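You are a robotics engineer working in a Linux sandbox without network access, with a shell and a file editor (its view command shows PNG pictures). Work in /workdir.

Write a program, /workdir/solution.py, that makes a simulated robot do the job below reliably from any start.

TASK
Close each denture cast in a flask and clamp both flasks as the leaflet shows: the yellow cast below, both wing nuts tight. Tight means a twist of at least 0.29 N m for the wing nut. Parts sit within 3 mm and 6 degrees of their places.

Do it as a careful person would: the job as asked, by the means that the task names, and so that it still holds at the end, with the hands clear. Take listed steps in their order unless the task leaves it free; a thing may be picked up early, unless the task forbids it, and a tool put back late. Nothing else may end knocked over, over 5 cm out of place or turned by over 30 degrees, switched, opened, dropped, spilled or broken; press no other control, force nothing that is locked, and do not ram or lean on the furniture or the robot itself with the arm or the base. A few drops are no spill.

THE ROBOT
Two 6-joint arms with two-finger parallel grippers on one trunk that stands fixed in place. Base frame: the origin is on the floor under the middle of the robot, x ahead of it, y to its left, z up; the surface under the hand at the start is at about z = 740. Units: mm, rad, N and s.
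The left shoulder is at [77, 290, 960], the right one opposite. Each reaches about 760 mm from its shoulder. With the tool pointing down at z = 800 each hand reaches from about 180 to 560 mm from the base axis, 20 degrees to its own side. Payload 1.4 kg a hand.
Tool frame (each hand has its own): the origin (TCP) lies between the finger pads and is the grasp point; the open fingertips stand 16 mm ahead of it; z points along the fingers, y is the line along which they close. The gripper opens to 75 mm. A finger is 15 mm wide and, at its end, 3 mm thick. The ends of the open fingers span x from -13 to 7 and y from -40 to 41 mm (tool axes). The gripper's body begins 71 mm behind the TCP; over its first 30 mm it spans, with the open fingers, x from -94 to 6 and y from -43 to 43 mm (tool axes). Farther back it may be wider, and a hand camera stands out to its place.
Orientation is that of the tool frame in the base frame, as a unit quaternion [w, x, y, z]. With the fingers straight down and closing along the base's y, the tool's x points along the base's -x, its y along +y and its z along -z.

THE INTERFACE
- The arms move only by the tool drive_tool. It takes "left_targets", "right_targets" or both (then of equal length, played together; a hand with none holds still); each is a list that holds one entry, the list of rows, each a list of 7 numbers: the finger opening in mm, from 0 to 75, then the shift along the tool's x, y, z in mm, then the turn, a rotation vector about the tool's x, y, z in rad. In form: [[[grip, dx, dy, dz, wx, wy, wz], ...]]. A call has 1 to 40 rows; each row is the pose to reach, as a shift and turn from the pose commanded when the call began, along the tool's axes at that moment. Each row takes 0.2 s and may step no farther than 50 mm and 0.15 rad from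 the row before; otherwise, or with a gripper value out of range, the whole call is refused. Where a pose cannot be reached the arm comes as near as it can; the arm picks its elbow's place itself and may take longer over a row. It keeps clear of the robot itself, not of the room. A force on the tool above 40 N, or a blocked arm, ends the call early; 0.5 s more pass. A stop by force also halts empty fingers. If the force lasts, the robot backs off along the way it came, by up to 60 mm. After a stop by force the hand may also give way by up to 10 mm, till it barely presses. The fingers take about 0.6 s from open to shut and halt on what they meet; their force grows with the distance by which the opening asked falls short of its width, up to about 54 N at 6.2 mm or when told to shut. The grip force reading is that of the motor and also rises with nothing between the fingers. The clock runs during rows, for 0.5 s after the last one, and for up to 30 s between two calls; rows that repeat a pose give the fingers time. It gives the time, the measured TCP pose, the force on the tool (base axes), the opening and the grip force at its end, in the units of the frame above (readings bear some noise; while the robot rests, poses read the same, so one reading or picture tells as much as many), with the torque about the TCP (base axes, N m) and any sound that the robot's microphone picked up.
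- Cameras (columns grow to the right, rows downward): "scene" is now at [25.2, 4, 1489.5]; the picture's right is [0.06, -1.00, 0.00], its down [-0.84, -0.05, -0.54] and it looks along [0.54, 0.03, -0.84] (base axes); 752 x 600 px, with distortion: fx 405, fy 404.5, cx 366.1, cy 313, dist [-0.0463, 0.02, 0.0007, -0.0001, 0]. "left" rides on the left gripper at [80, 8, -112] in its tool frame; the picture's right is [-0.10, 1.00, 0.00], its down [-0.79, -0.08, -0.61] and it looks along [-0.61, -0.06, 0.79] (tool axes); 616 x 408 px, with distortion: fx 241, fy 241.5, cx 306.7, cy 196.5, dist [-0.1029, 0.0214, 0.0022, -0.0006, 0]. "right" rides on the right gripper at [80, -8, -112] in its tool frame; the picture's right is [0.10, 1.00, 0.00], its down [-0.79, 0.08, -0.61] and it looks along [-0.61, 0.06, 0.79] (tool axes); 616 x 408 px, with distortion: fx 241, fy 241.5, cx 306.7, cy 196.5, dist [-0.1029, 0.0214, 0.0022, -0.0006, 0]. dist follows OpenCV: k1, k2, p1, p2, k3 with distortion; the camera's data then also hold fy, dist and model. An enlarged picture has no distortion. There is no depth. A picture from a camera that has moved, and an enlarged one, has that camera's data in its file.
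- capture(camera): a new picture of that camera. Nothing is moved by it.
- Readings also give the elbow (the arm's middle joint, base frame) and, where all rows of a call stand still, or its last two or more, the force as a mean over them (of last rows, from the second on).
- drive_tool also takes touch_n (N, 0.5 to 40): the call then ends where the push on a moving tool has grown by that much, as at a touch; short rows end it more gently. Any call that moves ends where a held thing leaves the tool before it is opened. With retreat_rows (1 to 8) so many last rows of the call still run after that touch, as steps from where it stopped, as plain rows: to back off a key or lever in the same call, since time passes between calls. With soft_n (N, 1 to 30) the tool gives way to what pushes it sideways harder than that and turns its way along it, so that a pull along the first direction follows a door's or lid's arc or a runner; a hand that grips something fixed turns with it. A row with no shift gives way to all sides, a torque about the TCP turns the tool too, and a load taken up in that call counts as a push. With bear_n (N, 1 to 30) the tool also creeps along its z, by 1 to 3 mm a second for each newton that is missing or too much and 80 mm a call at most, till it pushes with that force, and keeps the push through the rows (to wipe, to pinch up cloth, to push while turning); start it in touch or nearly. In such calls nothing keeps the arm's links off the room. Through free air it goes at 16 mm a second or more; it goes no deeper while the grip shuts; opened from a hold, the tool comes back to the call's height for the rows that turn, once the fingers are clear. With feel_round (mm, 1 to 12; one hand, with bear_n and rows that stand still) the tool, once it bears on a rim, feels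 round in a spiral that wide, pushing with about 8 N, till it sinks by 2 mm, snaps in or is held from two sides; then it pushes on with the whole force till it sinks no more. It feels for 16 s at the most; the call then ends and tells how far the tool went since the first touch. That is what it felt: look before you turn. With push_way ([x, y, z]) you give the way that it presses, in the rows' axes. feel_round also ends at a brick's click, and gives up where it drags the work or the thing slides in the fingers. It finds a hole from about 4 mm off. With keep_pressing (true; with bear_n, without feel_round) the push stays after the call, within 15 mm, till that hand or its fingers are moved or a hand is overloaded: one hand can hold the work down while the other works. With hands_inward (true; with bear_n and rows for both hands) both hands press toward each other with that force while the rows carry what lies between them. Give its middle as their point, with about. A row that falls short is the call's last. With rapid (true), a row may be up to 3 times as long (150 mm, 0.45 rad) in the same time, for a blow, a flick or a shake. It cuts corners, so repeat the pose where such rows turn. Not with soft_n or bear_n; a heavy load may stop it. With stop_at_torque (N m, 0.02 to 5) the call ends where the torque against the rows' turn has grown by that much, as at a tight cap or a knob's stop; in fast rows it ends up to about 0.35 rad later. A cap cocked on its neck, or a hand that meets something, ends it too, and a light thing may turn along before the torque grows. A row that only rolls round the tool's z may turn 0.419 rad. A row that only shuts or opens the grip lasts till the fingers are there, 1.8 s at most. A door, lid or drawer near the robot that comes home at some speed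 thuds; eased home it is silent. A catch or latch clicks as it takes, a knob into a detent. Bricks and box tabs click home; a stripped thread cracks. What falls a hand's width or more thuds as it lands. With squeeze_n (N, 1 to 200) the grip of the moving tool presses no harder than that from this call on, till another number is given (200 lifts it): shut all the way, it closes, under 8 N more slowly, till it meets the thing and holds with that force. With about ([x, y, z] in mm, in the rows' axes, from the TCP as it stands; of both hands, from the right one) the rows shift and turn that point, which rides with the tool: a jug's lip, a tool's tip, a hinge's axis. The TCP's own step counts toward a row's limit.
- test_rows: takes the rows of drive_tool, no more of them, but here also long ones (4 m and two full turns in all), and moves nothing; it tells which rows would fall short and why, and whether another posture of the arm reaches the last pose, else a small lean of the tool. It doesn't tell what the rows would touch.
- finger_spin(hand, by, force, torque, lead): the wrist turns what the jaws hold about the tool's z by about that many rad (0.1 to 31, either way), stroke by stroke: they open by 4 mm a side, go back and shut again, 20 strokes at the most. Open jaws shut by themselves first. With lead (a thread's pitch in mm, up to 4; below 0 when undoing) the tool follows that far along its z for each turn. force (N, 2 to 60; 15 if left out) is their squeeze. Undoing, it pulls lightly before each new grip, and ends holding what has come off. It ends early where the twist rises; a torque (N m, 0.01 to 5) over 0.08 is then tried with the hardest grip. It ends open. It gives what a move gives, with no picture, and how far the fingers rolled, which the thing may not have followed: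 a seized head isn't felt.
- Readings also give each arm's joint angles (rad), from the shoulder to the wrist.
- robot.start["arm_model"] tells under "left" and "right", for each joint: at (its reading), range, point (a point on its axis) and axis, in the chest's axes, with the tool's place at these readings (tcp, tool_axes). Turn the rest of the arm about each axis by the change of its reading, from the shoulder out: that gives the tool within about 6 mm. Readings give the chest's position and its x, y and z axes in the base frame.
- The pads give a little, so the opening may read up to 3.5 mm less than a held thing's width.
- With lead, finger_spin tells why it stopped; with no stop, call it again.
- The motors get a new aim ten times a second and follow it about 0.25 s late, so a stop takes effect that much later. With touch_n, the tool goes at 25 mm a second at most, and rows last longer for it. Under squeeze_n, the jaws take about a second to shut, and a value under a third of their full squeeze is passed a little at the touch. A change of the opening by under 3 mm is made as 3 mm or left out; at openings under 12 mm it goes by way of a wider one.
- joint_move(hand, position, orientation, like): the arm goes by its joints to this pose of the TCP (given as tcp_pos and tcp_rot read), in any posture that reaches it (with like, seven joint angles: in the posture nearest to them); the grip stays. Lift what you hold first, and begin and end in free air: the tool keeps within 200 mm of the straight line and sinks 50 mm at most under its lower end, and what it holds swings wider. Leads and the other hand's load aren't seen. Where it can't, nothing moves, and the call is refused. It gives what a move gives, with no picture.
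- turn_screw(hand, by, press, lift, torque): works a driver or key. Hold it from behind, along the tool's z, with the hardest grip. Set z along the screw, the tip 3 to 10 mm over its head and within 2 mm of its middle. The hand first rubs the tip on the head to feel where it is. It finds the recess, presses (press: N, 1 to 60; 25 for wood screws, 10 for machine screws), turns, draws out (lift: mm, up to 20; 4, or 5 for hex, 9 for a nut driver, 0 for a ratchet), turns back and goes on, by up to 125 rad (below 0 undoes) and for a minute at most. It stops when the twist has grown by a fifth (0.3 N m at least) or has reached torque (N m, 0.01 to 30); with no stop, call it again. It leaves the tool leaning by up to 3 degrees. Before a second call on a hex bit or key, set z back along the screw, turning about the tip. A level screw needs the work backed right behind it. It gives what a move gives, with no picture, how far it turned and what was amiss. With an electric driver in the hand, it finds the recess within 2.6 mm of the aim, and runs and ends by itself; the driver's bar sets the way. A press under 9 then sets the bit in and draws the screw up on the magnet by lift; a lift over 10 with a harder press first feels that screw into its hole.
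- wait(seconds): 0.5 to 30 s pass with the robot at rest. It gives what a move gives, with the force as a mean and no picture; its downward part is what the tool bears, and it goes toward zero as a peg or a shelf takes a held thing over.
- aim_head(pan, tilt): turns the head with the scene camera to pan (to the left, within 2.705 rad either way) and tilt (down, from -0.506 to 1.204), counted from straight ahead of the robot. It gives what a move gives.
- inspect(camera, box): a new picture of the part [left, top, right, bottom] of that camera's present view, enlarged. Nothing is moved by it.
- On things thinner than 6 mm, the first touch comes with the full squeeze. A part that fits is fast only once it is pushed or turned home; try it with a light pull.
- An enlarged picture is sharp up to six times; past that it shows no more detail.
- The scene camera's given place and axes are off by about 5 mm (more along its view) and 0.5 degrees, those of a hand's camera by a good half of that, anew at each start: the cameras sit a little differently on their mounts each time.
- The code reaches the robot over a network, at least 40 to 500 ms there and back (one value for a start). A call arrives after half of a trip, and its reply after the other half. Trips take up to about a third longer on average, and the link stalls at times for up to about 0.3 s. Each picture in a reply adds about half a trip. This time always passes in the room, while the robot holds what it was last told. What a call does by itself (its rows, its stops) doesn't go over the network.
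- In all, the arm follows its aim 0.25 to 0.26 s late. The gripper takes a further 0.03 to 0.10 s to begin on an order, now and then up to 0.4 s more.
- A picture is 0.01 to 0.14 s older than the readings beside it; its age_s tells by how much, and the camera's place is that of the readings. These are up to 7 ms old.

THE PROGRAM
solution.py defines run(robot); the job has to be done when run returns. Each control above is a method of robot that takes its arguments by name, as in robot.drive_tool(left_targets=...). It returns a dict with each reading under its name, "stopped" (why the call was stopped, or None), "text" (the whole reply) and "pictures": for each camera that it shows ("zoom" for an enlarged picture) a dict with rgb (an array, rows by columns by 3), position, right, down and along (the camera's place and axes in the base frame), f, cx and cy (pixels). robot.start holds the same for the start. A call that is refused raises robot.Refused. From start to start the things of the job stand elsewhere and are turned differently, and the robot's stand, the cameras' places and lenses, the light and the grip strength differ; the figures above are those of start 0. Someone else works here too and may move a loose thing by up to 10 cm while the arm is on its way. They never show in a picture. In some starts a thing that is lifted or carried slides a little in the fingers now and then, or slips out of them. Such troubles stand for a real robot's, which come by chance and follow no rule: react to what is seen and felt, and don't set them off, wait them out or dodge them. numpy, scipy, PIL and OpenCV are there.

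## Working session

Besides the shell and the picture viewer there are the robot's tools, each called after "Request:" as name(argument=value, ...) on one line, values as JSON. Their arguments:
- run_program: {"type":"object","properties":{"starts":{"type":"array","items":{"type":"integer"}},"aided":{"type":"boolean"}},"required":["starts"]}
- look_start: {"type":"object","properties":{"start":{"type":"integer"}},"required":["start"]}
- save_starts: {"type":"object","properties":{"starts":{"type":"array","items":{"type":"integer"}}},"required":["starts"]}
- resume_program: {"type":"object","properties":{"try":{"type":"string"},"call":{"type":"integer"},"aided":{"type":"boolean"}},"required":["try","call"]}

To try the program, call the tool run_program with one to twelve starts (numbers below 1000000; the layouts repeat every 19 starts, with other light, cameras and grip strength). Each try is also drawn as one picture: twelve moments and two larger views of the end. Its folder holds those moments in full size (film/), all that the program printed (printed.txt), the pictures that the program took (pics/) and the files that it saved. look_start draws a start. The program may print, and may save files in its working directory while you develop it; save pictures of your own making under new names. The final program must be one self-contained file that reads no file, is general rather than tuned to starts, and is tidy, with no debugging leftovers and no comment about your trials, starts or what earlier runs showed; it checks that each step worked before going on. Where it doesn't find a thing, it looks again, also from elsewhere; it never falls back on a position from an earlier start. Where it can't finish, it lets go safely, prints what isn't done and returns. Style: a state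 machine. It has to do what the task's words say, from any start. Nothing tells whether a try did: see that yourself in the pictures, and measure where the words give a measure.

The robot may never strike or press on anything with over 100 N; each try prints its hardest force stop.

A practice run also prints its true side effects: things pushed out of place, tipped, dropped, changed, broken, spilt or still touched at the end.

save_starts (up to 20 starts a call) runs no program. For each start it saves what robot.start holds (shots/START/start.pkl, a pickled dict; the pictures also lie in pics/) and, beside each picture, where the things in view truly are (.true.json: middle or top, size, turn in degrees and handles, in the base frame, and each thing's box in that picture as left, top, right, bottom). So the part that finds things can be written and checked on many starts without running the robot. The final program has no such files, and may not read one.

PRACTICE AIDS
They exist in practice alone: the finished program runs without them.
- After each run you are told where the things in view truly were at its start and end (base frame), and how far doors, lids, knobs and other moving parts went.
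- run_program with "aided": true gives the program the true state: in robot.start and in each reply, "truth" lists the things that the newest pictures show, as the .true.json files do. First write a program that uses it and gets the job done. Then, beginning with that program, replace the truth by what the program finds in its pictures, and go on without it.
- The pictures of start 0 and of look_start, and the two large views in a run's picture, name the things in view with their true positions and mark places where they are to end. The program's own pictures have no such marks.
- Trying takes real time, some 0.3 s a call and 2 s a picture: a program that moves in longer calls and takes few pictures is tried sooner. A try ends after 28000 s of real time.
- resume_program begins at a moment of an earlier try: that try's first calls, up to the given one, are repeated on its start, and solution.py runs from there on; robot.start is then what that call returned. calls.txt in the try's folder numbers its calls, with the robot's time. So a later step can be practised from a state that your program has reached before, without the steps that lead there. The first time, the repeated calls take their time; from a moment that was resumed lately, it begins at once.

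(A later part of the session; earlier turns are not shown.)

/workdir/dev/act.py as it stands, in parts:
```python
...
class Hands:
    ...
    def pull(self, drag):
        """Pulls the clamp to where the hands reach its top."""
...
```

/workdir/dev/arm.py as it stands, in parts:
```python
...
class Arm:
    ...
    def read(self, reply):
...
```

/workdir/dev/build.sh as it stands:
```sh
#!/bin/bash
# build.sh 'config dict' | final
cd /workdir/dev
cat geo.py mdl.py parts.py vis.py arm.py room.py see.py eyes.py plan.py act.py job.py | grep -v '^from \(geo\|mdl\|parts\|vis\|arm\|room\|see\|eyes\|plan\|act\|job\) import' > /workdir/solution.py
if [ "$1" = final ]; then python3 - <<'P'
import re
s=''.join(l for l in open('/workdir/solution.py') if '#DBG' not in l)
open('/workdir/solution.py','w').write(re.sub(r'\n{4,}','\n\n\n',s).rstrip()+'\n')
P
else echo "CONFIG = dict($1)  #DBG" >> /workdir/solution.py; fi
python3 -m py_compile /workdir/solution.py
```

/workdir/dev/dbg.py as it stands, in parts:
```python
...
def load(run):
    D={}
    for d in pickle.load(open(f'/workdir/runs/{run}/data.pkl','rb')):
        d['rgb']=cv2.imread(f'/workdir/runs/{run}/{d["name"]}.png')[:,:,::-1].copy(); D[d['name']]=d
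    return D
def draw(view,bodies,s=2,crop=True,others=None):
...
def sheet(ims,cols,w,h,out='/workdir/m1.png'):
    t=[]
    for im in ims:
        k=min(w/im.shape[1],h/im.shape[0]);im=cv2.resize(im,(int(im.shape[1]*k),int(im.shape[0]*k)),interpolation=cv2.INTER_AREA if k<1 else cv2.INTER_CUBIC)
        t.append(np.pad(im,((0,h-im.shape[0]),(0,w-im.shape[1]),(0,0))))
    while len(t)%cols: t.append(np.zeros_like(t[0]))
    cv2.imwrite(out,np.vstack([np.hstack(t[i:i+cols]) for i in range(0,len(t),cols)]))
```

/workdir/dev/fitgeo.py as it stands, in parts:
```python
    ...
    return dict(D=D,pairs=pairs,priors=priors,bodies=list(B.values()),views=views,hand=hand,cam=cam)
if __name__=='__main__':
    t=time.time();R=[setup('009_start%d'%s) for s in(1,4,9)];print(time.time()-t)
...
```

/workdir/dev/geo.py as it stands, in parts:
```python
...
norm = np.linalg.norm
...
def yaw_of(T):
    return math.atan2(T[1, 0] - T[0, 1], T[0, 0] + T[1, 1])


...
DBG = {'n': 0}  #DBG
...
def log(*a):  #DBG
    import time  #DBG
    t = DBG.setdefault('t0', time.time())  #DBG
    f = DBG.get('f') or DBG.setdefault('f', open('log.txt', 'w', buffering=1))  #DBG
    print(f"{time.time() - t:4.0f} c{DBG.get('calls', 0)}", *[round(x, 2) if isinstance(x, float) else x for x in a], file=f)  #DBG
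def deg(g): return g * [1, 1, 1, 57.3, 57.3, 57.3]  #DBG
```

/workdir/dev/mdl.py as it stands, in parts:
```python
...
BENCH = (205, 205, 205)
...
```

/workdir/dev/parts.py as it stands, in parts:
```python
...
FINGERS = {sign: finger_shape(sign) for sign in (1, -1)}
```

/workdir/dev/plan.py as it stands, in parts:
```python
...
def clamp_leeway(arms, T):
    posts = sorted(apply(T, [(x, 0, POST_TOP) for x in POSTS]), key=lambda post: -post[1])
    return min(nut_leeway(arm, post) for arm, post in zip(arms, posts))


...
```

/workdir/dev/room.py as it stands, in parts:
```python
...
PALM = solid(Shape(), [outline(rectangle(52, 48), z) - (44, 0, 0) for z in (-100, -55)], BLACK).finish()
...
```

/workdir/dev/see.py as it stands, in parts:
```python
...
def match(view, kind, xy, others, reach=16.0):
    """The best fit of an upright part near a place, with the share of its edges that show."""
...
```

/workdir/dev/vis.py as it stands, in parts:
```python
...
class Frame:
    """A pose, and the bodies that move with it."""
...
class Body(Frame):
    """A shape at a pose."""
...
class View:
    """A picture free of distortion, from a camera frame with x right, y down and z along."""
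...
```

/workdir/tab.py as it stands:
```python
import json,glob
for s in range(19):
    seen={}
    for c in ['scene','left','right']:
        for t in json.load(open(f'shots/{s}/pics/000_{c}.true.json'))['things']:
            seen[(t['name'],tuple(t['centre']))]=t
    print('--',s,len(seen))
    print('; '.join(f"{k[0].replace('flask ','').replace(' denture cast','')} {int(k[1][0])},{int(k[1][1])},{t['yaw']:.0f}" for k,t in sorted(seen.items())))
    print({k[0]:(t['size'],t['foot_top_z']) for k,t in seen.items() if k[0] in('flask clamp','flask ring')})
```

```bash
cd /workdir/dev; cat act.py job.py; cat dbg.py; cd ..; python3 tab.py
```

```text
from plan import *
# ---------------------------------------------------------------- what the hands do

SQUEEZE = {'yellow cast': 25, 'blue cast': 25, 'spring': 25}


def weighing(*spread):
    return np.sqrt(information(spread))


class Hands:
    """The arms' skills.  Each raises Trouble if its check fails."""

    def __init__(self, robot):
        self.bench, self.drive = Bench(), Drive(robot)
        self.eyes, self.arms = Eyes(robot, self.bench), self.drive.arms

    def other(self, arm):
        return self.arms[arm is self.arms[0]]

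    def travel(self, arm, goal, short=0.0):
        """Goes round what is in the way to a posture or tool pose, or stops that far short of it."""
        goal = arm.joints(goal) if goal.ndim == 2 else goal
        if leeway(goal) < -0.03:
            raise Trouble('a pose is out of reach')
        other = self.other(arm)
        cloud = np.vstack([self.bench.cloud(), hand_points(other, other.tool(), other.opening)])
        doubt = math.sqrt(np.trace(arm.camera(goal)[1][:3, :3]))
        stops = [arm.q, *way_to(arm, goal, cloud, 15 + doubt)]
        end = arm.tool(goal)[:3, 3]
        while short and len(stops) > 1 and norm(arm.tool(stops[-1])[:3, 3] - end) < short:
            step = stops[-2] - stops[-1]
            stops[-1:] = [stops[-1] + 0.03 * unit(step)] if norm(step) > 0.03 else []
        legs = [swing(arm, a, b) for a, b in zip(stops, stops[1:])]
        if legs:
            self.drive.follow({arm: np.vstack([np.vstack([leg, leg[-1]]) for leg in legs])[:-1]})

    def park(self, *arms):
        for arm in arms:
            if norm(arm.q - PARKED[arm.side]) > 0.2:
                self.travel(arm, PARKED[arm.side])

    def slide(self, arm, T, stride=12.0, free=True):
        self.drive.follow({arm: straight(arm, T, stride)}, free)

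    def rise(self, arm, height):
        self.slide(arm, shift(z=height) @ arm.tool(), free=False)

    def settle(self, arm, T, weights, tries=3):
        for _ in range(tries):
            tool = arm.tool()
            step = correction(arm.motion(tool[:3, 3]), gap(T, tool), weights)
            if not step.any():
                break
            self.drive.follow({arm: (arm.q + step)[None]})

    def let_go(self, arm, opening):
        """Opens the hand without strain in the arm; returns what it held."""
        part, arm.held = arm.held, None
        part.move(arm.tool() @ arm.hold)
        self.drive.relax([arm])
        self.drive.grip([arm], min(opening, 75.0))
        return part

    def approach(self, arm, part, grasp):
        """Brings the open fingers round a part."""
        eyes = self.eyes
        clearance = part.cloud[:, 2].max() + 9 - apply(part.T @ grasp.T, (0, 0, 16))[2]
        self.slide(arm, shift(z=clearance) @ part.T @ grasp.T)
        if not eyes.look_at(arm, [part], around_hand(arm, part)):
            eyes.look_around(arm, part)
            raise Trouble(f'the {part.kind} is not where it was')
        self.settle(arm, shift(z=clearance) @ part.T @ grasp.T, weighing(1.5, 1.5, 5, 3, 3, 2))
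        self.slide(arm, part.T @ grasp.T, 8)
        self.settle(arm, part.T @ grasp.T, weighing(1.2, 1.2, 1.2, 3, 3, 2), 2)
        miss = gap(inv(part.T @ grasp.T) @ arm.tool(), np.eye(4))
        log('at grasp', deg(miss))  #DBG
        if norm(miss[:3]) > 6:
            self.rise(arm, 45)
            raise Trouble(f'the fingers did not get round the {part.kind}')
        return miss

    def take(self, move):
        arm, part, grasp = move.arm, move.part, move.grasp
        self.park(self.other(arm))
        arm.grip, planned = grasp.opening, part.T
        cloud = self.bench.cloud()
        above = [arm.joints(shift(z=z) @ part.T @ grasp.T) for z in (75, 60, 45)]
        self.travel(arm, next((q for q in above if leeway(q) > 0.02 and travel_room(arm, q, cloud) > 12), above[-1]))
        self.eyes.look_around(arm, part)
        if part not in self.bench.loose or norm(gap(part.T, planned) * (1, 1, 1, 60, 60, 60)) > 12:
            raise Trouble(f'the {part.kind} has been moved')
        miss = self.approach(arm, part, grasp)
        self.drive.grip([arm], 0.0, SQUEEZE.get(part.kind, 200))
        log('gripped', part.kind, arm.opening, 'of', grasp.width, 'force', DBG['reply'][arm.name + '_finger_force'])  #DBG
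        self.bench.loose.remove(part)
        arm.held, arm.hold = part, inv(grasp.T @ nudged(np.eye(4), miss * (1, 0, 1, 0, 1, 0)))
        low = arm.tool()
        if -5 < arm.opening - grasp.width < 4:
            self.rise(arm, 28)
            if self.eyes.feel_out(arm, self.eyes.enlarged(arm.name, self.eyes.hand(arm), around_hand(arm, part))):
                return
            self.slide(arm, low, free=False)
        self.put_back(arm, grasp.opening)
        raise Trouble(f'the {part.kind} is not well in the hand')

    def put_back(self, arm, opening):
        """Lets go of a part that stands on something, and looks where it is."""
        part = self.let_go(arm, opening)
        if part.T[2, 3] < TABLE + 10:
            part.move(levelled(part.T))
        self.bench.loose.append(part)
        self.rise(arm, 45)
        self.eyes.look_around(arm, part)

    def set_down(self, move):
        arm = move.arm
        self.travel(arm, shift(z=28) @ move.goal @ inv(arm.hold))
        self.eyes.look_around(arm)
        self.slide(arm, shift(z=-3) @ move.goal @ inv(arm.hold), 8, free=False)
        self.put_back(arm, move.grasp.opening)

    def sight(self, arm, target):
        """Finds the held part's pose against the clamp and what is on it."""
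        part, eyes = arm.held, self.eyes
        corners = part.shape.hull.corners
        points = np.vstack([apply(arm.tool() @ arm.hold, corners), apply(target, block(-35, 35, -35, 35, -25, 0)),
                            apply(shift(z=-20) @ target, corners)])
        view = eyes.look_at(arm, self.bench.stack, points)
        if not view or not eyes.feel_out(arm, view):
            raise Trouble(f'the {part.kind} or its seat does not show')
        return arm.tool() @ arm.hold

    def miss_of(self, part, T, target):
        """The step from a part's pose to the nearest pose that is as good as the target."""
        miss = gap(target, T)
        if part.kind in ('spring', 'nut'):
            miss = gap(target @ pose(rot_z(yaw_of(T) - yaw_of(target))), T)
        return miss

    def line_up(self, arm, entry, hover):
        """Steers the held part to where lowering the upper arm alone takes it to the entry."""
        part = arm.held
        tolerance = 0.8 if part.kind in ('bottom', 'yellow cast', 'blue cast') else 0.5
        weights = weighing(tolerance, tolerance, 2.5, *[1.3 if part.shape.radius > 30 else 2.5] * 2,
                           60 * tolerance / part.shape.radius)
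        for _ in range(8):
            T = self.sight(arm, entry)
            J = arm.motion(T[:3, 3])
            arc = J[:, 1] / J[2, 1]
            along_arc = np.eye(6) - np.outer(arc * (1, 1, 0, 1, 1, 1), np.eye(6)[2])
            miss = self.miss_of(part, T, entry) + hover * arc
            step = correction(J, miss, weights @ along_arc)
            log('line up', deg(along_arc @ miss), 'step', step * 1000)  #DBG
            if not step.any():
                break
            self.drive.follow({arm: (arm.q + step)[None]})

    def lower(self, arm, entry, seat, push):
        """Lowers the held part through its entry to its seat, and leans on it."""
        T = arm.tool() @ arm.hold
        arc = np.eye(6)[1] * (entry[2, 3] - 1.5 - T[2, 3]) / arm.motion(T[:3, 3])[2, 1]
        path = [arm.q + arc / 2, arm.q + arc, arm.q + arc]
        inside, depth = arm.tool(path[-1]), entry[2, 3] - seat[2, 3]
        if depth > 8:
            path += [arm.joints(shift(z=-depth * share) @ inside) for share in eased(depth, 7)]
        else:
            path += [arm.q + arc * (1 + depth / (T[2, 3] - entry[2, 3] + 1.5))]
        aims = arm.aims(np.array(path))
        aims[2] = aims[1]
        aims = np.where(abs(np.array(path) - arm.q) < 1e-5, arm.aim, aims)
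        pressed = aims[-1] + arm.strain(-push * UP, seat[:3, 3])
        self.drive.send({arm: [*aims, pressed, pressed]})

    def put_on(self, move):
        """Seats the held part on the clamp."""
        arm, part, seat = move.arm, move.part, move.goal
        entry = shift(z=STEPS[len(self.bench.clamp.riders)][2]) @ seat
        self.travel(arm, shift(z=13) @ entry @ inv(arm.hold), 90)
        self.eyes.look_around(arm)
        self.travel(arm, shift(z=13) @ entry @ inv(arm.hold))
        for _ in range(4):
            self.line_up(arm, entry, 6)
            self.lower(arm, entry, seat, 2)
            log('lowered', deg(self.miss_of(part, arm.tool() @ arm.hold, seat)), arm.force)  #DBG
            miss = self.miss_of(part, self.sight(arm, seat), seat)
            log('seen   ', deg(miss))  #DBG
            if abs(miss[2]) < 2.5 and norm(miss[:2]) < 2:
                return
            self.slide(arm, shift(z=entry[2, 3] + 9 - part.T[2, 3]) @ arm.tool(), free=False)
        raise Trouble(f'the {part.kind} does not go on')

    def leave(self, move):
        """Lets go of the part on the clamp, and checks how it sits."""
        arm, seat, bench = move.arm, move.goal, self.bench
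        part = self.let_go(arm, move.grasp.width + RELEASE + 2)
        bench.loose.append(part)
        self.rise(arm, max(25, STEPS[len(bench.clamp.riders)][2] - 15))
        view = self.eyes.look_at(arm, bench.stack, np.vstack([part.cloud, part.cloud - 25 * UP, part.T[:3, 3] + block(-40, 40, -40, 40, 0, 0)]))
        if not view or not self.eyes.judge(view, part):
            raise Trouble(f'the {part.kind} does not show on the clamp')
        miss = self.miss_of(part, part.T, seat)
        log('SITS', part.kind, deg(miss))  #DBG
        if abs(miss[2]) > 2 or norm(miss[:2]) > 2.2 or norm(miss[3:]) > rad(4 if part.shape.radius > 30 else 7):
            raise Trouble(f'the {part.kind} sits badly')
        part.move(levelled(part.T, seat[2, 3]))
        bench.loose.remove(part)
        bench.clamp.riders.append(part)

    def pull(self, drag):
        """Pulls the clamp to where the hands reach its top."""
        bench, drive = self.bench, self.drive
        for arm in self.arms:
            arm.grip = 50.0
            self.travel(arm, drag.grips(bench.clamp.T)[arm] @ shift(z=-55))
            if not self.eyes.look_around(arm, None):
                raise Trouble('the clamp does not show')
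        grips = drag.grips(bench.clamp.T)
        drive.follow({arm: straight(arm, grips[arm]) for arm in self.arms})
        for arm in self.arms:
            self.settle(arm, grips[arm], weighing(3, 3, 4, 4, 4, 4))
        drive.grip(self.arms, 0.0, 20)
        log('posts', [arm.opening for arm in self.arms])  #DBG
        held = all(5 < arm.opening < 13 for arm in self.arms)
        if held:
            start, aim = bench.clamp.T, drag.goal
            for _ in range(3):
                step = gap(aim, start)
                poses = [nudged(start, share * step) for share in eased(norm(step[:3]) + 70 * abs(step[5]), 10)]
                drive.follow({arm: np.array([arm.joints(drag.grips(T)[arm]) for T in poses]) for arm in self.arms}, False)
                low, high = (arm.tool()[:3, 3] for arm in sorted(self.arms, key=drag.posts.get))
                bench.clamp.move(flat(*(low + high)[:2] / 2, math.atan2(*(high - low)[1::-1])))
                miss = gap(drag.goal, bench.clamp.T)
                log('dragged', deg(miss), [arm.force for arm in self.arms])  #DBG
                if norm(miss[:2]) < 6 and abs(miss[5]) < rad(5):
                    break
                start, aim = aim, nudged(aim, miss)
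            drive.relax(self.arms)
        drive.grip(self.arms, 50.0)
        drive.follow({arm: straight(arm, arm.tool() @ shift(z=-50) , 20) for arm in self.arms}, False)
        if not held:
            raise Trouble('the hands did not get hold of the posts')


def around_hand(arm, part):
    """Points that frame a part and the fingertips."""
    return np.vstack([part.cloud[::5], apply(arm.tool(), block(-22, 22, -25, 25, 5, 25))])
from act import *
# ---------------------------------------------------------------- the job


class Job:
    """The state machine: each state does its work and returns the next state, or None at the end."""

    def __init__(self, robot):
        self.hands = Hands(robot)
        self.bench, self.eyes, self.arms = self.hands.bench, self.hands.eyes, self.hands.arms
        self.move, self.drag, self.troubles = None, None, 0

    def run(self):
        state = self.begin
        state = resumed(self) or state  #DBG
        while state:
            if checkpoint(self, state): break  #DBG
            try:
                state = state()
            except (Trouble, Stopped) as trouble:
                log('TROUBLE', repr(trouble))  #DBG
                self.troubles += 1
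                state = self.recover if self.troubles < 6 else None

    def begin(self):
        for arm in self.arms:
            self.eyes.calibrate(arm)
        self.hands.drive.follow({arm: swing(arm, arm.q, PARKED[arm.side]) for arm in self.arms})
        return self.survey

    def survey(self):
        self.hands.park(*self.arms)
        for turn in (0, -0.3, 0.3):
            self.eyes.survey(turn)
            if not self.bench.missing():
                break
        return self.choose

    def choose(self):
        bench = self.bench
        if len(bench.clamp.riders) == len(STEPS) - 2:
            return None
        if not bench.clamp.riders and clamp_leeway(self.arms, bench.clamp.T) < 0.05:
            self.drag = plan_drag(bench, self.arms)
            if not self.drag.blockers:
                return self.pull
            self.move = clearing_move(bench, self.arms, self.drag)
        else:
            self.move = next_move(bench, self.arms)
        m = self.move  #DBG
        log('MOVE', m and (m.part.kind, m.arm.name, round(m.cost, 1), 'p', round(math.degrees(m.grasp.pitch)), m.part.T[:2, 3].round(), m.to_seat or m.goal[:2, 3].round()))  #DBG
        return self.take if self.move else None

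    def pull(self):
        self.hands.pull(self.drag)
        return self.survey

    def take(self):
        self.hands.take(self.move)
        return self.put_on if self.move.to_seat else self.set_down

    def set_down(self):
        self.hands.set_down(self.move)
        return self.survey if self.bench.missing() else self.choose

    def put_on(self):
        self.hands.put_on(self.move)
        return self.leave

    def leave(self):
        self.hands.leave(self.move)
        return self.choose

    def recover(self):
        if any(arm.held for arm in self.arms):
            return None
        return self.survey if self.bench.missing() else self.choose


def run(robot):
    robot = Proxy(robot)  #DBG
    if config().get('resume'):  #DBG
        job = Job.__new__(Job); job.eyes = Eyes.__new__(Eyes); job.eyes.robot = robot  #DBG
        return job.run()  #DBG
    Job(robot).run()


class Proxy:  #DBG
    def __init__(s, r): s.r = r; s.start = r.start; s.Refused = r.Refused; s.config = config()  #DBG
    def __getattr__(s, n):  #DBG
        def call(**k):  #DBG
            r = getattr(s.r, n)(**k); DBG['calls'] = DBG.get('calls', 0) + 1  #DBG
            t = r.get('truth'); DBG['time'] = r.get('time', DBG.get('time'))  #DBG
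            if t is not None: DBG['truth'] = t['things'] if isinstance(t, dict) else t  #DBG
            if r.get('stopped'): log('STOPPED', r['text'][:400])  #DBG
            return r  #DBG
        return call  #DBG
def config():  #DBG
    return DBG.setdefault('config', CONFIG)  #DBG
def pickler():  #DBG
    import pickle  #DBG
    class P(pickle.Pickler):  #DBG
        def persistent_id(s, o):  #DBG
            if isinstance(o, Proxy): return ('robot', 0)  #DBG
            if isinstance(o, type) and globals().get(o.__name__) is o and o.__module__ == Job.__module__: return ('class', o.__name__)  #DBG
            if isinstance(o, Shape): return ('shape', [k for k in SHAPES if SHAPES[k] is o][0])  #DBG
    return P  #DBG
def checkpoint(job, state):  #DBG
    log('STATE', state.__name__, 'robot time', DBG.get('time'))  #DBG
    with open(f'ck{DBG.get("calls", 0)}_{state.__name__}.pkl', 'wb') as f:  #DBG
        free = job.bench.free  #DBG
        job.bench.free = free if free is None else np.minimum(free, 255).astype(np.uint8)  #DBG
        for lens in job.eyes.lenses.values(): lens['rgb'] = np.zeros(lens['rgb'].shape[:2] + (0,))  #DBG
        pickler()(f).dump((job.__dict__, state.__name__, DBG.get('calls', 0)))  #DBG
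    return config().get('until') and config()['until'](job, state.__name__)  #DBG
def resumed(job):  #DBG
    import pickle  #DBG
    if not config().get('resume'): return None  #DBG
    robot = job.eyes.robot  #DBG
    class U(pickle.Unpickler):  #DBG
        def persistent_load(s, p): return robot if p[0] == 'robot' else globals()[p[1]] if p[0] == 'class' else SHAPES[p[1]]  #DBG
    d, name, DBG['calls'] = U(open(config()['resume'], 'rb')).load()  #DBG
    job.__dict__.update(d); job.troubles = 0  #DBG
    return getattr(job, config().get('state', name))  #DBG
from vis import *
import pickle
def load(run):
    D={}
    for d in pickle.load(open(f'/workdir/runs/{run}/data.pkl','rb')):
        d['rgb']=cv2.imread(f'/workdir/runs/{run}/{d["name"]}.png')[:,:,::-1].copy(); D[d['name']]=d
    return D
def draw(view,bodies,s=2,crop=True,others=None):
    im=cv2.resize(view.rgb[:,:,::-1].astype(np.uint8),None,fx=s,fy=s,interpolation=cv2.INTER_CUBIC); al=[]
    for b in bodies:
        e=Edges(view,b,others or bodies,2000)
        if len(e)<3: continue
        e.find(3); al.append(e.pixels())
        for p,q,o in zip(e.pixels(),e.quality,e.offset):
            cv2.circle(im,tuple((((p+.5)*s-.5)*8).astype(int).tolist()),10,(0,255,0) if q>.3 and abs(o)<1.2 else (0,0,255),-1,cv2.LINE_AA,3)
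    if crop and al:
        al=np.vstack(al)*s;a=np.maximum(al.min(0)-30,0).astype(int);b=(al.max(0)+30).astype(int);im=im[a[1]:b[1],a[0]:b[0]]
    return im
def sheet(ims,cols,w,h,out='/workdir/m1.png'):
    t=[]
    for im in ims:
        k=min(w/im.shape[1],h/im.shape[0]);im=cv2.resize(im,(int(im.shape[1]*k),int(im.shape[0]*k)),interpolation=cv2.INTER_AREA if k<1 else cv2.INTER_CUBIC)
        t.append(np.pad(im,((0,h-im.shape[0]),(0,w-im.shape[1]),(0,0))))
    while len(t)%cols: t.append(np.zeros_like(t[0]))
    cv2.imwrite(out,np.vstack([np.hstack(t[i:i+cols]) for i in range(0,len(t),cols)]))
-- 0 14
blue 420,-334,154; bottom 315,178,-91; bottom 520,171,175; clamp 520,-22,-52; lid 381,-210,-53; lid 578,-247,116; ring 391,390,-94; ring 554,322,8; green spring 652,147,157; green spring 653,77,-118; pressure plate 319,-7,-76; red yoke 589,-383,-33; wing nut 537,427,130; yellow 320,-368,177
{'flask clamp': ([172.0, 112.0, 196.0], [740.0, 936.0]), 'flask ring': ([96.0, 85.0, 32.0], [740.0, 772.0])}
-- 1 15
blue 477,-353,115; bottom 387,243,5; bottom 627,468,67; clamp 468,33,-97; lid 295,-189,-33; lid 479,-137,79; ring 348,399,8; ring 513,285,12; green spring 578,165,145; green spring 599,106,-172; pressure plate 310,9,-90; red yoke 598,-134,-82; wing nut 468,414,41; wing nut 498,181,-112; yellow 320,-372,60
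{'flask clamp': ([172.0, 112.0, 196.0], [740.0, 936.0]), 'flask ring': ([96.0, 85.0, 32.0], [740.0, 772.0])}
-- 2 15
blue 430,-421,63; bottom 351,64,15; bottom 498,63,86; clamp 453,-104,-90; lid 361,-277,130; lid 505,-311,-10; ring 349,222,69; ring 597,195,-93; green spring 431,332,-42; green spring 545,-160,73; pressure plate 334,-102,-80; red yoke 609,-101,82; wing nut 519,327,55; wing nut 594,59,-152; yellow 406,-556,-51
{'flask clamp': ([172.0, 112.0, 196.0], [740.0, 936.0]), 'flask ring': ([96.0, 85.0, 32.0], [740.0, 772.0])}
-- 3 16
blue 433,-455,-65; bottom 281,140,59; bottom 408,78,-95; clamp 481,-113,-72; lid 308,-225,-138; lid 526,-289,-84; ring 540,414,155; ring 577,240,-98; green spring 346,248,6; green spring 388,224,17; leaflet 696,-134,-93; pressure plate 301,-36,-82; red yoke 575,-443,-170; wing nut 341,348,-93; wing nut 545,65,18; yellow 343,-356,83
{'flask clamp': ([172.0, 112.0, 196.0], [740.0, 936.0]), 'flask ring': ([96.0, 85.0, 32.0], [740.0, 772.0])}
-- 4 15
blue 506,-518,105; bottom 351,29,-91; bottom 519,31,-157; clamp 481,-187,15; lid 352,-397,-104; lid 493,-363,173; ring 323,194,-15; ring 466,181,-15; green spring 442,-54,-177; green spring 561,216,-80; pressure plate 323,-199,-76; red yoke 611,-382,-69; wing nut 618,230,-40; wing nut 624,-35,-118; yellow 321,-511,9
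{'flask clamp': ([172.0, 112.0, 196.0], [740.0, 936.0]), 'flask ring': ([96.0, 85.0, 32.0], [740.0, 772.0])}
-- 5 15
blue 478,-451,-159; bottom 455,353,-87; bottom 541,108,-65; clamp 536,-149,3; lid 333,-255,-115; lid 489,-290,13; ring 380,186,72; ring 673,288,-13; green spring 462,1,11; green spring 721,108,60; pressure plate 324,-57,102; red yoke 616,-483,-126; wing nut 488,207,-164; wing nut 541,-43,60; yellow 353,-383,-9
{'flask clamp': ([172.0, 112.0, 196.0], [740.0, 936.0]), 'flask ring': ([96.0, 85.0, 32.0], [740.0, 772.0])}
-- 6 15
blue 484,-339,11; bottom 328,241,-8; bottom 452,183,-80; clamp 462,6,-96; lid 330,-203,-161; lid 473,-167,-122; ring 371,466,36; ring 565,300,-90; green spring 558,468,92; green spring 606,75,-99; pressure plate 314,5,-83; red yoke 576,-137,-99; wing nut 555,195,132; wing nut 699,365,7; yellow 490,-449,33
{'flask clamp': ([172.0, 112.0, 196.0], [740.0, 936.0]), 'flask ring': ([96.0, 85.0, 32.0], [740.0, 772.0])}
-- 7 15
blue 534,-384,177; bottom 354,243,-10; bottom 540,135,172; clamp 512,-34,-70; lid 398,-230,-90; lid 499,-250,-90; ring 461,411,-180; ring 551,284,96; green spring 407,137,-74; green spring 555,412,171; pressure plate 374,-83,-91; red yoke 627,-312,100; wing nut 710,88,92; wing nut 736,247,52; yellow 394,-383,165
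{'flask clamp': ([172.0, 112.0, 196.0], [740.0, 936.0]), 'flask ring': ([96.0, 85.0, 32.0], [740.0, 772.0])}
-- 8 15
blue 596,-384,-14; bottom 399,130,-90; bottom 517,145,178; clamp 503,-32,-93; lid 394,-248,-170; lid 519,-254,85; ring 405,345,77; ring 569,266,97; green spring 330,54,91; green spring 624,-22,103; pressure plate 365,-75,-99; red yoke 630,-233,-105; wing nut 453,247,8; wing nut 667,310,73; yellow 382,-403,140
{'flask clamp': ([172.0, 112.0, 196.0], [740.0, 936.0]), 'flask ring': ([96.0, 85.0, 32.0], [740.0, 772.0])}
-- 9 15
blue 322,-392,-30; bottom 300,154,-114; bottom 462,154,87; clamp 512,-38,104; lid 289,-186,-157; lid 438,-238,70; ring 313,379,-145; ring 499,283,106; green spring 400,241,32; green spring 631,314,-82; pressure plate 333,27,6; red yoke 584,-299,42; wing nut 431,389,126; wing nut 471,458,-10; yellow 452,-445,-47
{'flask clamp': ([172.0, 112.0, 196.0], [740.0, 936.0]), 'flask ring': ([96.0, 85.0, 32.0], [740.0, 772.0])}
-- 10 15
blue 578,-474,-50; bottom 391,188,-1; bottom 552,118,163; clamp 502,-58,-90; lid 375,-196,-84; lid 520,-305,94; ring 386,369,-147; ring 580,344,-134; green spring 480,229,-93; green spring 573,-210,-44; pressure plate 380,31,97; red yoke 691,-375,-74; wing nut 607,-26,142; wing nut 622,225,-40; yellow 374,-378,72
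{'flask clamp': ([172.0, 112.0, 196.0], [740.0, 936.0]), 'flask ring': ([96.0, 85.0, 32.0], [740.0, 772.0])}
-- 11 15
blue 460,-378,-105; bottom 336,217,-173; bottom 575,116,171; clamp 476,-45,-89; lid 323,-169,-74; lid 461,-238,168; ring 314,383,137; ring 498,284,-79; green spring 603,-118,128; green spring 672,218,-146; pressure plate 361,60,-80; red yoke 632,-344,67; wing nut 615,418,131; wing nut 647,-86,93; yellow 326,-407,-105
{'flask clamp': ([172.0, 112.0, 196.0], [740.0, 936.0]), 'flask ring': ([96.0, 85.0, 32.0], [740.0, 772.0])}
-- 12 15
blue 483,-203,141; bottom 364,176,-173; bottom 587,210,-96; clamp 468,8,-86; lid 359,-169,-95; lid 599,-11,-95; ring 330,394,173; ring 718,305,141; green spring 301,261,174; green spring 415,406,-113; pressure plate 303,3,93; red yoke 595,-231,-71; wing nut 510,403,-54; wing nut 603,315,123; yellow 426,-371,131
{'flask clamp': ([172.0, 112.0, 196.0], [740.0, 936.0]), 'flask ring': ([96.0, 85.0, 32.0], [740.0, 772.0])}
-- 13 15
blue 500,-441,-15; bottom 393,138,-73; bottom 635,315,-88; clamp 553,-92,-10; lid 387,-191,-82; lid 622,-429,28; ring 387,264,-87; ring 515,405,95; green spring 426,398,30; green spring 502,239,133; pressure plate 378,-35,-102; red yoke 682,-330,-176; wing nut 501,34,4; wing nut 756,293,5; yellow 444,-307,62
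{'flask clamp': ([172.0, 112.0, 196.0], [740.0, 936.0]), 'flask ring': ([96.0, 85.0, 32.0], [740.0, 772.0])}
-- 14 15
blue 490,-540,12; bottom 319,5,-138; bottom 486,30,146; clamp 485,-211,-87; lid 316,-367,3; lid 494,-387,162; ring 317,171,-117; ring 513,204,93; green spring 550,-65,-88; green spring 626,-78,-94; pressure plate 334,-194,-126; red yoke 617,-531,-136; wing nut 630,-125,-20; wing nut 723,183,87; yellow 353,-507,43
{'flask clamp': ([172.0, 112.0, 196.0], [740.0, 936.0]), 'flask ring': ([96.0, 85.0, 32.0], [740.0, 772.0])}
-- 15 15
blue 588,-445,13; bottom 442,190,-5; bottom 483,24,21; clamp 476,-216,-93; lid 335,-357,-113; lid 468,-376,-97; ring 302,116,-118; ring 608,-9,-99; green spring 558,190,-116; green spring 643,-243,-49; pressure plate 353,-161,78; red yoke 607,-584,-104; wing nut 548,260,37; wing nut 667,94,-103; yellow 313,-544,175
{'flask clamp': ([172.0, 112.0, 196.0], [740.0, 936.0]), 'flask ring': ([96.0, 85.0, 32.0], [740.0, 772.0])}
-- 16 16
blue 321,-466,91; bottom 290,50,11; bottom 433,110,132; clamp 520,-179,3; lid 302,-357,176; lid 460,-401,-10; ring 282,194,-145; ring 632,271,-108; green spring 373,-182,107; green spring 534,231,72; leaflet 729,-137,-89; pressure plate 286,-196,-67; red yoke 569,-377,-83; wing nut 467,-47,21; wing nut 541,146,72; yellow 428,-553,-137
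{'flask clamp': ([172.0, 112.0, 196.0], [740.0, 936.0]), 'flask ring': ([96.0, 85.0, 32.0], [740.0, 772.0])}
-- 17 15
blue 448,-431,-142; bottom 291,54,-165; bottom 470,181,-14; clamp 481,-113,88; lid 293,-365,-148; lid 341,-185,-62; ring 317,359,-86; ring 680,213,-99; green spring 382,151,-127; green spring 602,-69,62; pressure plate 289,-61,179; red yoke 640,-415,-134; wing nut 466,34,-93; wing nut 572,32,-99; yellow 309,-520,-18
{'flask clamp': ([172.0, 112.0, 196.0], [740.0, 936.0]), 'flask ring': ([96.0, 85.0, 32.0], [740.0, 772.0])}
-- 18 15
blue 278,-355,5; bottom 280,-4,-90; bottom 461,-20,-56; clamp 486,-213,6; lid 263,-488,-70; lid 444,-442,115; ring 278,147,-130; ring 430,156,-88; green spring 435,-351,80; green spring 479,-314,0; pressure plate 327,-205,-90; red yoke 568,-430,76; wing nut 561,214,61; wing nut 580,83,-118; yellow 284,-646,76
{'flask clamp': ([172.0, 112.0, 196.0], [740.0, 936.0]), 'flask ring': ([96.0, 85.0, 32.0], [740.0, 772.0])}
```

View /workdir/start0/pics/000_scene.png

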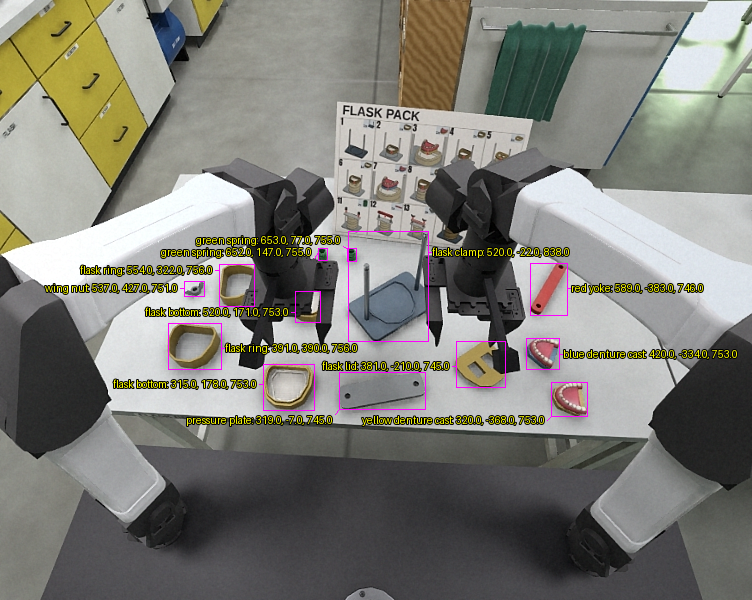

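```bash
cd /workdir; ls runs/015_start7 | head -30; ls runs/015_start7 | wc -l; head -70 runs/015_start7/log.txt | cut -c1-200; python3 - <<'E'
import json
d=json.load(open('/workdir/shots/7/pics/000_scene.true.json')) if __import__('os').path.exists('/workdir/shots/7/pics/000_scene.true.json') else None
print(str(d)[:1500])
E
```

```text
calls.txt
ck10009_survey.pkl
ck10016_choose.pkl
ck10016_pull.pkl
ck10030_survey.pkl
ck10037_choose.pkl
ck10037_pull.pkl
ck10051_survey.pkl
ck10058_choose.pkl
ck10058_pull.pkl
ck10072_survey.pkl
ck10079_choose.pkl
ck10079_pull.pkl
ck1007_survey.pkl
ck10093_survey.pkl
ck10100_choose.pkl
ck10100_pull.pkl
ck10114_survey.pkl
ck10121_choose.pkl
ck10121_pull.pkl
ck10135_survey.pkl
ck10142_choose.pkl
ck10142_pull.pkl
ck1014_choose.pkl
ck1014_pull.pkl
ck10155_survey.pkl
ck10162_choose.pkl
ck10162_pull.pkl
ck10176_survey.pkl
ck10183_choose.pkl
6031
   0 c2 STATE begin robot time 2.0
   1 c3 calibrate [-4.7 -0.4  2.4 -0.3 -0.0  0.2] (np.float64(0.8989349466805892), np.float64(123.46403601698883))
   1 c3   shot 1 fingers
   2 c4 calibrate [-1.5  2.4  1.2  0.0  0.1 -0.1] (np.float64(0.8800465241958039), np.float64(124.79544972441536))
   2 c4   shot 2 fingers
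   5 c5   f l n14 [-3.3 -1.6  3.9  6.4  2.0  2.1] mm [-0.4 -2.5 -0.8] None [-0.2 -1.2 -0.8]
   5 c5   f r n14 [ 1.4 -1.1  1.6  5.8  3.5  3.1] mm [ 0.0  2.0 -0.3] None [-1.2  0.8 -0.6]
   5 c5 STATE survey robot time 7.4
  22 c8   shot 3 survey
  22 c8   shot 4 survey
  22 c8   shot 5 survey
  22 c8 survey missing []
  22 c8 STATE choose robot time 7.4
  23 c8 MOVE ('plate', 'left', np.float64(2.4), 'p', 0, array([369.0, -77.0]), array([450.0, 250.0]))
  23 c8 STATE take robot time 7.4
  39 c10   f l n39 [  1.0   1.1  -8.3  -3.1 -14.1  -4.3] mm [ 0.1 -3.1  0.8] None [ 0.1 -0.3  1.0]
  40 c11   locate l w1 f241 share 0.78 seen 464 [-11.3  -4.4   2.2   0.7  -3.6  -1.3]
  40 c11   shot 6 around
  43 c12   f l n8 [  1.7 -14.3  13.4   1.5   0.2  -1.6] mm [0.1 1.4 3.9] None [-2.8  4.3 -0.1]
  44 c13   locate l w1 f364 share 0.89 seen 70 [-0.7  1.2 -1.5 -0.2 -0.3 -0.1]
  44 c13   shot 7 at
  45 c14   f l n1 [  0.3   1.6 -12.3   0.6   4.6  -0.0] mm [ 2.2 -1.5  2.1] None [-2.9  1.6  1.3]
  46 c15   f l n1 [ -0.1   1.1 -10.8   2.9   0.1   0.1] mm [ 1.0 -1.4  1.9] None [-4.3  5.3  1.4]
  47 c16   f l n1 [  0.1   2.0 -17.5   2.8   0.1  -0.0] mm [ 1.9 -2.6  3.0] None [-4.6  5.3  1.1]
  49 c17   f l n7 [ 1.2 -1.5 -5.6 -4.1 -0.1  0.7] mm [ 2.0 -1.8  1.8] None [-0.2  0.3  0.6]
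  50 c18   f l n1 [ 0.3  0.7 -4.0  1.8  0.2  0.8] mm [ 0.4 -0.2  0.6] None [-1.4  1.9 -1.1]
  50 c18 at grasp [-0.2  0.7 -0.4 -0.1 -0.2 -0.6]
  52 c19 gripped plate 47.7 of 48 force 51.6
  56 c20   f l n6 [ -0.2 -12.5  -1.3 -69.2   3.2  -7.5] mm [ 12.1 -15.2   2.0] plate [ 3.2 -6.1  2.2]
  57 c21   held s1 share 0.75 seen 60 [-0.4 -0.1 -0.7 -0.0 -1.6  0.0]
  57 c21   shot 8 held
  57 c21 STATE set_down robot time 51.6
  69 c22   f l n27 [  0.1  31.2  23.4  -5.3 -11.3   4.4] mm [-13.4   1.8 -16.7] plate [-1.8  0.5 -5.5]
  70 c23   locate l w1 f241 share 0.77 seen 544 [-5.5  1.4 -0.5 -0.2  0.0  0.0]
  70 c23   shot 9 around
  74 c24   f l n8 [  0.0 -10.3   7.0  64.2  -5.2   3.0] mm [-15.8   3.1   3.6] plate [-3.0 -1.3  2.1]
  78 c27   f l n7 [ 2.6 10.8 -2.4 -4.6 -0.4  0.8] mm [ 0.4  0.9 -3.6] None [ 0.7 -0.2 -0.8]
  79 c28   locate l w1 f241 share 0.64 seen 714 [ 0.7  0.1  0.2 -0.0 -0.1 -0.1]
  79 c28   shot 10 around
  79 c28 STATE choose robot time 70.1
  79 c28 STATE pull robot time 70.1
  83 c29   f l n26 [-0.7  4.1 -0.7 21.0 -1.1 -2.7] mm [-2.7  1.3 -5.8] None [-1.2 -0.2 -0.7]
  85 c30   locate l w1 f241 share 0.86 seen 633 [-2.9  2.6  0.8 -0.0  0.0  0.2]
  85 c30   shot 11 around
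  89 c31   f r n31 [-2.5  5.0 -9.0  9.7  5.0 -3.1] mm [ 1.3  0.4 -1.1] None [ 1.2 -0.4  0.7]
  90 c32   locate r w1 f241 share 0.77 seen 536 [-4.9  2.3  6.6 -2.0 -4.2  1.4]
  90 c32   shot 12 around
  92 c33   f l n8 [ 0.1 -4.4  1.1 -0.8 -2.8  2.0] mm [-0.1 -0.6  1.9] None [-0.5  0.0 -0.3]
  92 c33   f r n9 [  4.1  -1.0   4.1 -16.0   2.0  -1.5] mm [-0.3  2.7  2.3] None [-0.2 -0.1 -0.3]
  93 c34   f r n1 [ 0.2 -0.2  0.2 -4.6  2.1  2.0] mm [0.4 0.6 1.0] None [-0.2  0.2  0.3]
  95 c35 posts [9.6, 9.9]
 101 c36   f l n21 [  2.2   2.4  -5.1  -4.0 -25.6 -19.6] mm [ 0.2 -3.3  1.4] None [ 3.1 -2.8 -0.6]
 101 c36   f r n21 [-23.1   4.2   2.4   5.9 -25.1  -6.5] mm [  6.5 -11.7  -3.3] None [ 1.3 -3.3 -1.4]
 101 c36 dragged [-3.5  7.6  0.0  0.0  0.0 -2.5] [array([ 3.1, -2.8, -0.6]), array([ 1.3, -3.3, -1.4])]
 104 c37   f l n4 [ -9.5   2.9  -7.7  -0.6 -16.6  -7.7] mm [-1.3 -6.4  1.2] None [ 2.0 -2.5  0.4]
 104 c37   f r n4 [-28.7   3.4   3.7   5.0 -39.2  -6.7] mm [  9.4 -15.3  -3.2] None [ 1.7 -5.3  0.4]
 104 c37 dragged [-0.5  3.3  0.0  0.0  0.0 -1.9] [array([ 2.0, -2.5,  0.4]), array([ 1.7, -5.3,  0.4])]
 108 c40   f l n6 [ 0.4 -3.6 -1.7 -5.0  0.1  0.1] mm [ 1.4 -0.8  2.7] None [-1.6  0.0  1.9]
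 108 c40   f r n6 [ 1.2 -5.2  2.6  2.1 -2.9 -3.0] mm [-0.6 -0.4  0.5] None [-0.4 -0.3  0.1]
 108 c40 STATE survey robot time 108.2
 113 c42   f l n36 [-0.2 -4.0 -2.8 -3.7  0.1  5.0] mm [0.7 1.0 1.9] None [ 0.9  0.5 -0.3]
 119 c44   f r n33 [ 4.9  6.7 -1.5  2.9 -5.3 -5.0] mm [ 0.6  0.2 -1.3] None [ 0.1  0.2 -0.7]
 123 c47   shot 13 survey
 123 c47   shot 14 survey
 123 c47   shot 15 survey
 123 c47 survey missing []
 123 c47 STATE choose robot time 127.3
 123 c47 STATE pull robot time 127.3
 128 c49   f l n23 [-0.9 12.0  6.4  6.9 -5.9  7.6] mm [-4.6  1.3 -7.0] None [-0.1 -0.4 -2.6]
 129 c50   locate l w1 f241 share 0.83 seen 616 [-0.7  0.2  1.2  0.1 -0.2  0.3]
{'time_s': 0.0, 'things': [{'name': 'flask clamp', 'centre': [512.0, -34.0, 838.0], 'size': [172.0, 112.0, 196.0], 'yaw': -70.0, 'tilt': 0, 'foot_top_z': [740.0, 936.0], 'box': [329, 249, 409, 341]}, {'name': 'flask bottom', 'centre': [354.0, 243.0, 753.0], 'size': [96.0, 85.0, 27.0], 'yaw': -10.0, 'tilt': 0, 'foot_top_z': [740.0, 767.0], 'box': [218, 351, 266, 397]}, {'name': 'yellow denture cast', 'centre': [394.0, -383.0, 753.0], 'size': [66.0, 58.0, 26.0], 'yaw': 165.0, 'tilt': 0, 'foot_top_z': [740.0, 766.0], 'box': [509, 339, 537, 368]}, {'name': 'flask ring', 'centre': [461.0, 411.0, 756.0], 'size': [96.0, 85.0, 32.0], 'yaw': -180.0, 'tilt': 0, 'foot_top_z': [740.0, 772.0], 'box': [155, 310, 201, 353]}, {'name': 'flask lid', 'centre': [398.0, -230.0, 745.0], 'size': [96.0, 85.0, 11.0], 'yaw': -90.0, 'tilt': 0, 'foot_top_z': [740.0, 751.0], 'box': [434, 335, 478, 370]}, {'name': 'flask bottom', 'centre': [540.0, 135.0, 753.0], 'size': [96.0, 85.0, 27.0], 'yaw': 172.0, 'tilt': 0, 'foot_top_z': [740.0, 767.0], 'box': [280, 284, 319, 322]}, {'name': 'blue denture cast', 'centre': [534.0, -384.0, 753.0], 'size': [66.0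, 58.0, 26.0], 'yaw': 177.0, 'tilt': 0, 'foot_top_z': [740.0, 766.0], 'box': [497, 288, 524, 314]}, {'name': 'flask ring', 'centre': [551.0, 284.0, 756.0], 'size': [96.0, 85.0, 32.0], 'yaw': 96.0, 'tilt': 0, 'foot_top_z': [740.0, 772.0], 'box': [215, 280, 259, 318]}, {'name': 'flask lid', 'centre': [499.0, -250.0, 745.0], 'size': [96.0, 85.0, 11.0], 'yaw': -90.
```

```bash
cd /workdir/runs/015_start7; head -50 calls.txt | cut -c1-100 | tail -8; python3 - <<'E'
import os,re
for f in os.listdir('.'):
    m=re.match(r'(ck|s)(\d+)',f)
    if m and int(m.group(2))>(60 if m.group(1)=='ck' else 16): os.remove(f)
E
head -200 log.txt > l && mv l log.txt; ls; du -sh .; cd /workdir; ls; ls runs | head -20; cat dev/t17.py
```

```text
43 125.7 s drive_tool
44 127.3 s drive_tool
45 127.7 s inspect
46 128.3 s inspect
47 128.8 s inspect
48 135.7 s drive_tool
49 137.4 s drive_tool
50 137.8 s capture
calls.txt
ck21_set_down.pkl
ck28_choose.pkl
ck28_pull.pkl
ck2_begin.pkl
ck40_survey.pkl
ck47_choose.pkl
ck47_pull.pkl
ck5_survey.pkl
ck60_survey.pkl
ck8_choose.pkl
ck8_take.pkl
film.png
log.txt
printed.txt
s001.pkl
s002.pkl
s003.pkl
s004.pkl
s005.pkl
s006.pkl
s007.pkl
s008.pkl
s009.pkl
s010.pkl
s011.pkl
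s012.pkl
s013.pkl
s014.pkl
s015.pkl
s016.pkl
solution.py
5.7M	.
__pycache__
dev
m1.png
m2.png
pics
runs
shots
solution.py
start0
tab.py
002_start1
003_start7
004_start7
005_start7
006_start7
007_start7
007_start8
008_start8
009_start1
009_start4
009_start9
010_start1
010_start8
011_start1
011_start8
012_start1
012_start8
013_start19
013_start20
013_start21
from plan import *
import pickle,time,sys
C=pickle.load(open('cache.pkl','rb'))
import plan
W=plan.way_to;M=[18]
def w2(a,g,c,m=18.):
    M[0]=m;return W(a,g,c,m)
plan.way_to=way_to=w2
def trav(arm,T,b,*wo):
    q=T if T.shape==(6,) else arm.joints(T)
    try: w=way_to(arm,q,b.cloud(*wo));n=len(w) if M[0]>17 else f'X{M[0]:.0f}'
    except Trouble: n='X'
    arm.q=q;return str(n)
def do(m,b,arms):
    a=m.arm;s=''
    for o in arms:
        if o is not a and norm(o.q-PARKED[o.side])>.1: s+='p'+trav(o,PARKED[o.side],b)
    a.grip=a.opening=m.grasp.opening
    s+=trav(a,shift(z=45)@m.part.T@m.grasp.T,b)
    b.loose.remove(m.part);a.held=m.part;a.hold=inv(m.grasp.T);a.grip=0;a.opening=m.grasp.width
    up=STEPS[len(b.clamp.riders)][2]+15 if m.to_seat else 45
    s+=trav(a,shift(z=up)@m.goal@m.grasp.T,b)
    m.part.move(m.goal);(b.clamp.riders if m.to_seat else b.loose).append(m.part);a.held=None;a.grip=a.opening=m.grasp.width+9
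    return f"{m.part.kind[:3]}{'' if m.to_seat else '~'}{a.name[0].upper()}{m.cost:.1f}p{math.degrees(m.grasp.pitch):.0f}"+('['+s+']' if 'X' in s else '')
for s in map(int,sys.argv[1:]):
    t=time.time();F,fr,ob,st=C[s];b=Bench();b.add([Body(k,T) for k,T in F]);b.free,b.tall=fr,ob
    arms=[Arm(n,st) for n in('left','right')]
    for a in arms: a.q=PARKED[a.side]
    out=[]
    for it in range(9):
        d=plan_drag(b,arms)
        if not d: out.append('NODRAG');break
        if not d.blockers: break
        m=clearing_move(b,arms,d)
        if not m: out.append('NOCLEAR '+str([p.kind for p in d.blockers]));break
        out.append(do(m,b,arms))
    if d:
        b.clamp.move(d.goal);out.append(f'| {d.goal[0,3]:.0f},{d.goal[1,3]:.0f},{math.degrees(yaw_of(d.goal)):.0f} lw{clamp_leeway(arms,d.goal):.2f} |')
        for it in range(22):
            if len(b.clamp.riders)==14: break
            m=next_move(b,arms)
            if not m:
                k=STEPS[len(b.clamp.riders)][0];out.append('NONE:'+k);p=[p for p in b.loose if p.kind==k][0];b.loose.remove(p);p.move(seats(b)[0]);b.clamp.riders.append(p);continue
            out.append(do(m,b,arms))
    print(s,f'{time.time()-t:.0f}s',' '.join(out),flush=True)
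```

```bash
cd /workdir/dev; python3 - <<'E'
s=open('job.py').read()
s=s.replace("""        while state:
            if checkpoint""","""        for _ in range(MOST_STATES):
            if not state:
                break
            if checkpoint""")
s=s.replace("""

class Job:""","""
MOST_STATES = 260


class Job:""",1)
s=s.replace("self.move, self.drag, self.troubles = None, None, 0","self.move, self.drag, self.troubles, self.pulls = None, None, 0, 0")
s=s.replace("""        if not bench.clamp.riders and clamp_leeway(self.arms, bench.clamp.T) < 0.05:""","""        log('clamp', bench.clamp.T[:2, 3], math.degrees(yaw_of(bench.clamp.T)), 'leeway', clamp_leeway(self.arms, bench.clamp.T))  #DBG
        if not bench.clamp.riders and self.pulls < 1 and clamp_leeway(self.arms, bench.clamp.T) < 0.05:""")
s=s.replace("""        self.hands.pull(self.drag)
""","""        self.hands.pull(self.drag)
        self.pulls += 1
""")
s=s.replace("""            r = getattr(s.r, n)(**k);""","""            overtime()  #DBG
            r = getattr(s.r, n)(**k);""")
s=s.replace("""def config():  #DBG""","""def overtime():  #DBG
    import time  #DBG
    if time.time() - DBG.setdefault('t0', time.time()) > config().get('cap', 3000): log('OVERTIME'); raise SystemExit('overtime')  #DBG
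def config():  #DBG""")
s=s.replace("job.__dict__.update(d); job.troubles = 0  #DBG","job.__dict__.update(d); job.troubles = 0; config().get('fix', lambda j: 0)(job)  #DBG")
open('job.py','w').write(s)
s=open('act.py').read()
s=s.replace("""        log('SITS', part.kind, deg(miss))  #DBG""","""        log('SITS', part.kind, deg(miss), part.T[:3, 3], truth_near(part.middle))  #DBG""")
s=s.replace("""            log('seen   ', deg(miss))  #DBG""","""            log('seen   ', deg(miss), truth_near(part.middle))  #DBG""")
open('act.py','w').write(s)
open('eyes.py','a').write('''
def truth_near(p):  #DBG
    t = min(DBG.get('truth') or [], key=lambda t: norm(np.array(t.get('centre', (0, 0, 0))) - p), default=None)  #DBG
    return t and ('TRUE', t['name'], t['centre'], t['yaw'], t['tilt'], t['foot_top_z'])  #DBG
''')
E
cat > v.py <<'E'
# v.py run n1 n2 ... : overlay shots
from room import *
from dbg import draw,sheet
import pickle,sys
def loadshot(run,n):
    jpg,f,c,T,bs,truth=pickle.load(open(f'/workdir/runs/{run}/s{int(n):03d}.pkl','rb'))
    v=View.__new__(View);v.rgb=cv2.imdecode(jpg,1).astype(np.float32);v.f,v.centre=f,c;v.size=np.array(v.rgb.shape[1::-1]);v.camera=Frame(T);v.bench=np.array(BENCH);v.pyramid={}
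    B=[Body(k,T,FINGERS[1 if s else -1] if k=='finger' else PALM if k=='palm' else None) for k,T,s in bs]
    return v,B,truth
if __name__=='__main__':
    run=sys.argv[1];ims=[]
    for n in sys.argv[2:]:
        raw=n.endswith('r');v,B,_=loadshot(run,n.rstrip('r'))
        im=draw(v,[] if raw else [b for b in B if b.kind!='palm'],2,False,B);cv2.putText(im,n,(5,40),0,1.5,(255,0,0),3);ims.append(im)
    k=len(ims);cols=1 if k==1 else 2 if k<=4 else 3
    sheet(ims,cols,*((1100,800) if k==1 else (640,460) if k<=4 else (460,340)))
E
./build.sh "cap=900, resume='/workdir/runs/015_start7/ck47_choose.pkl', fix=lambda j: setattr(j,'pulls',1), until=lambda j,s: len(j.bench.clamp.riders)>=4"
```

```text
(no output)
```

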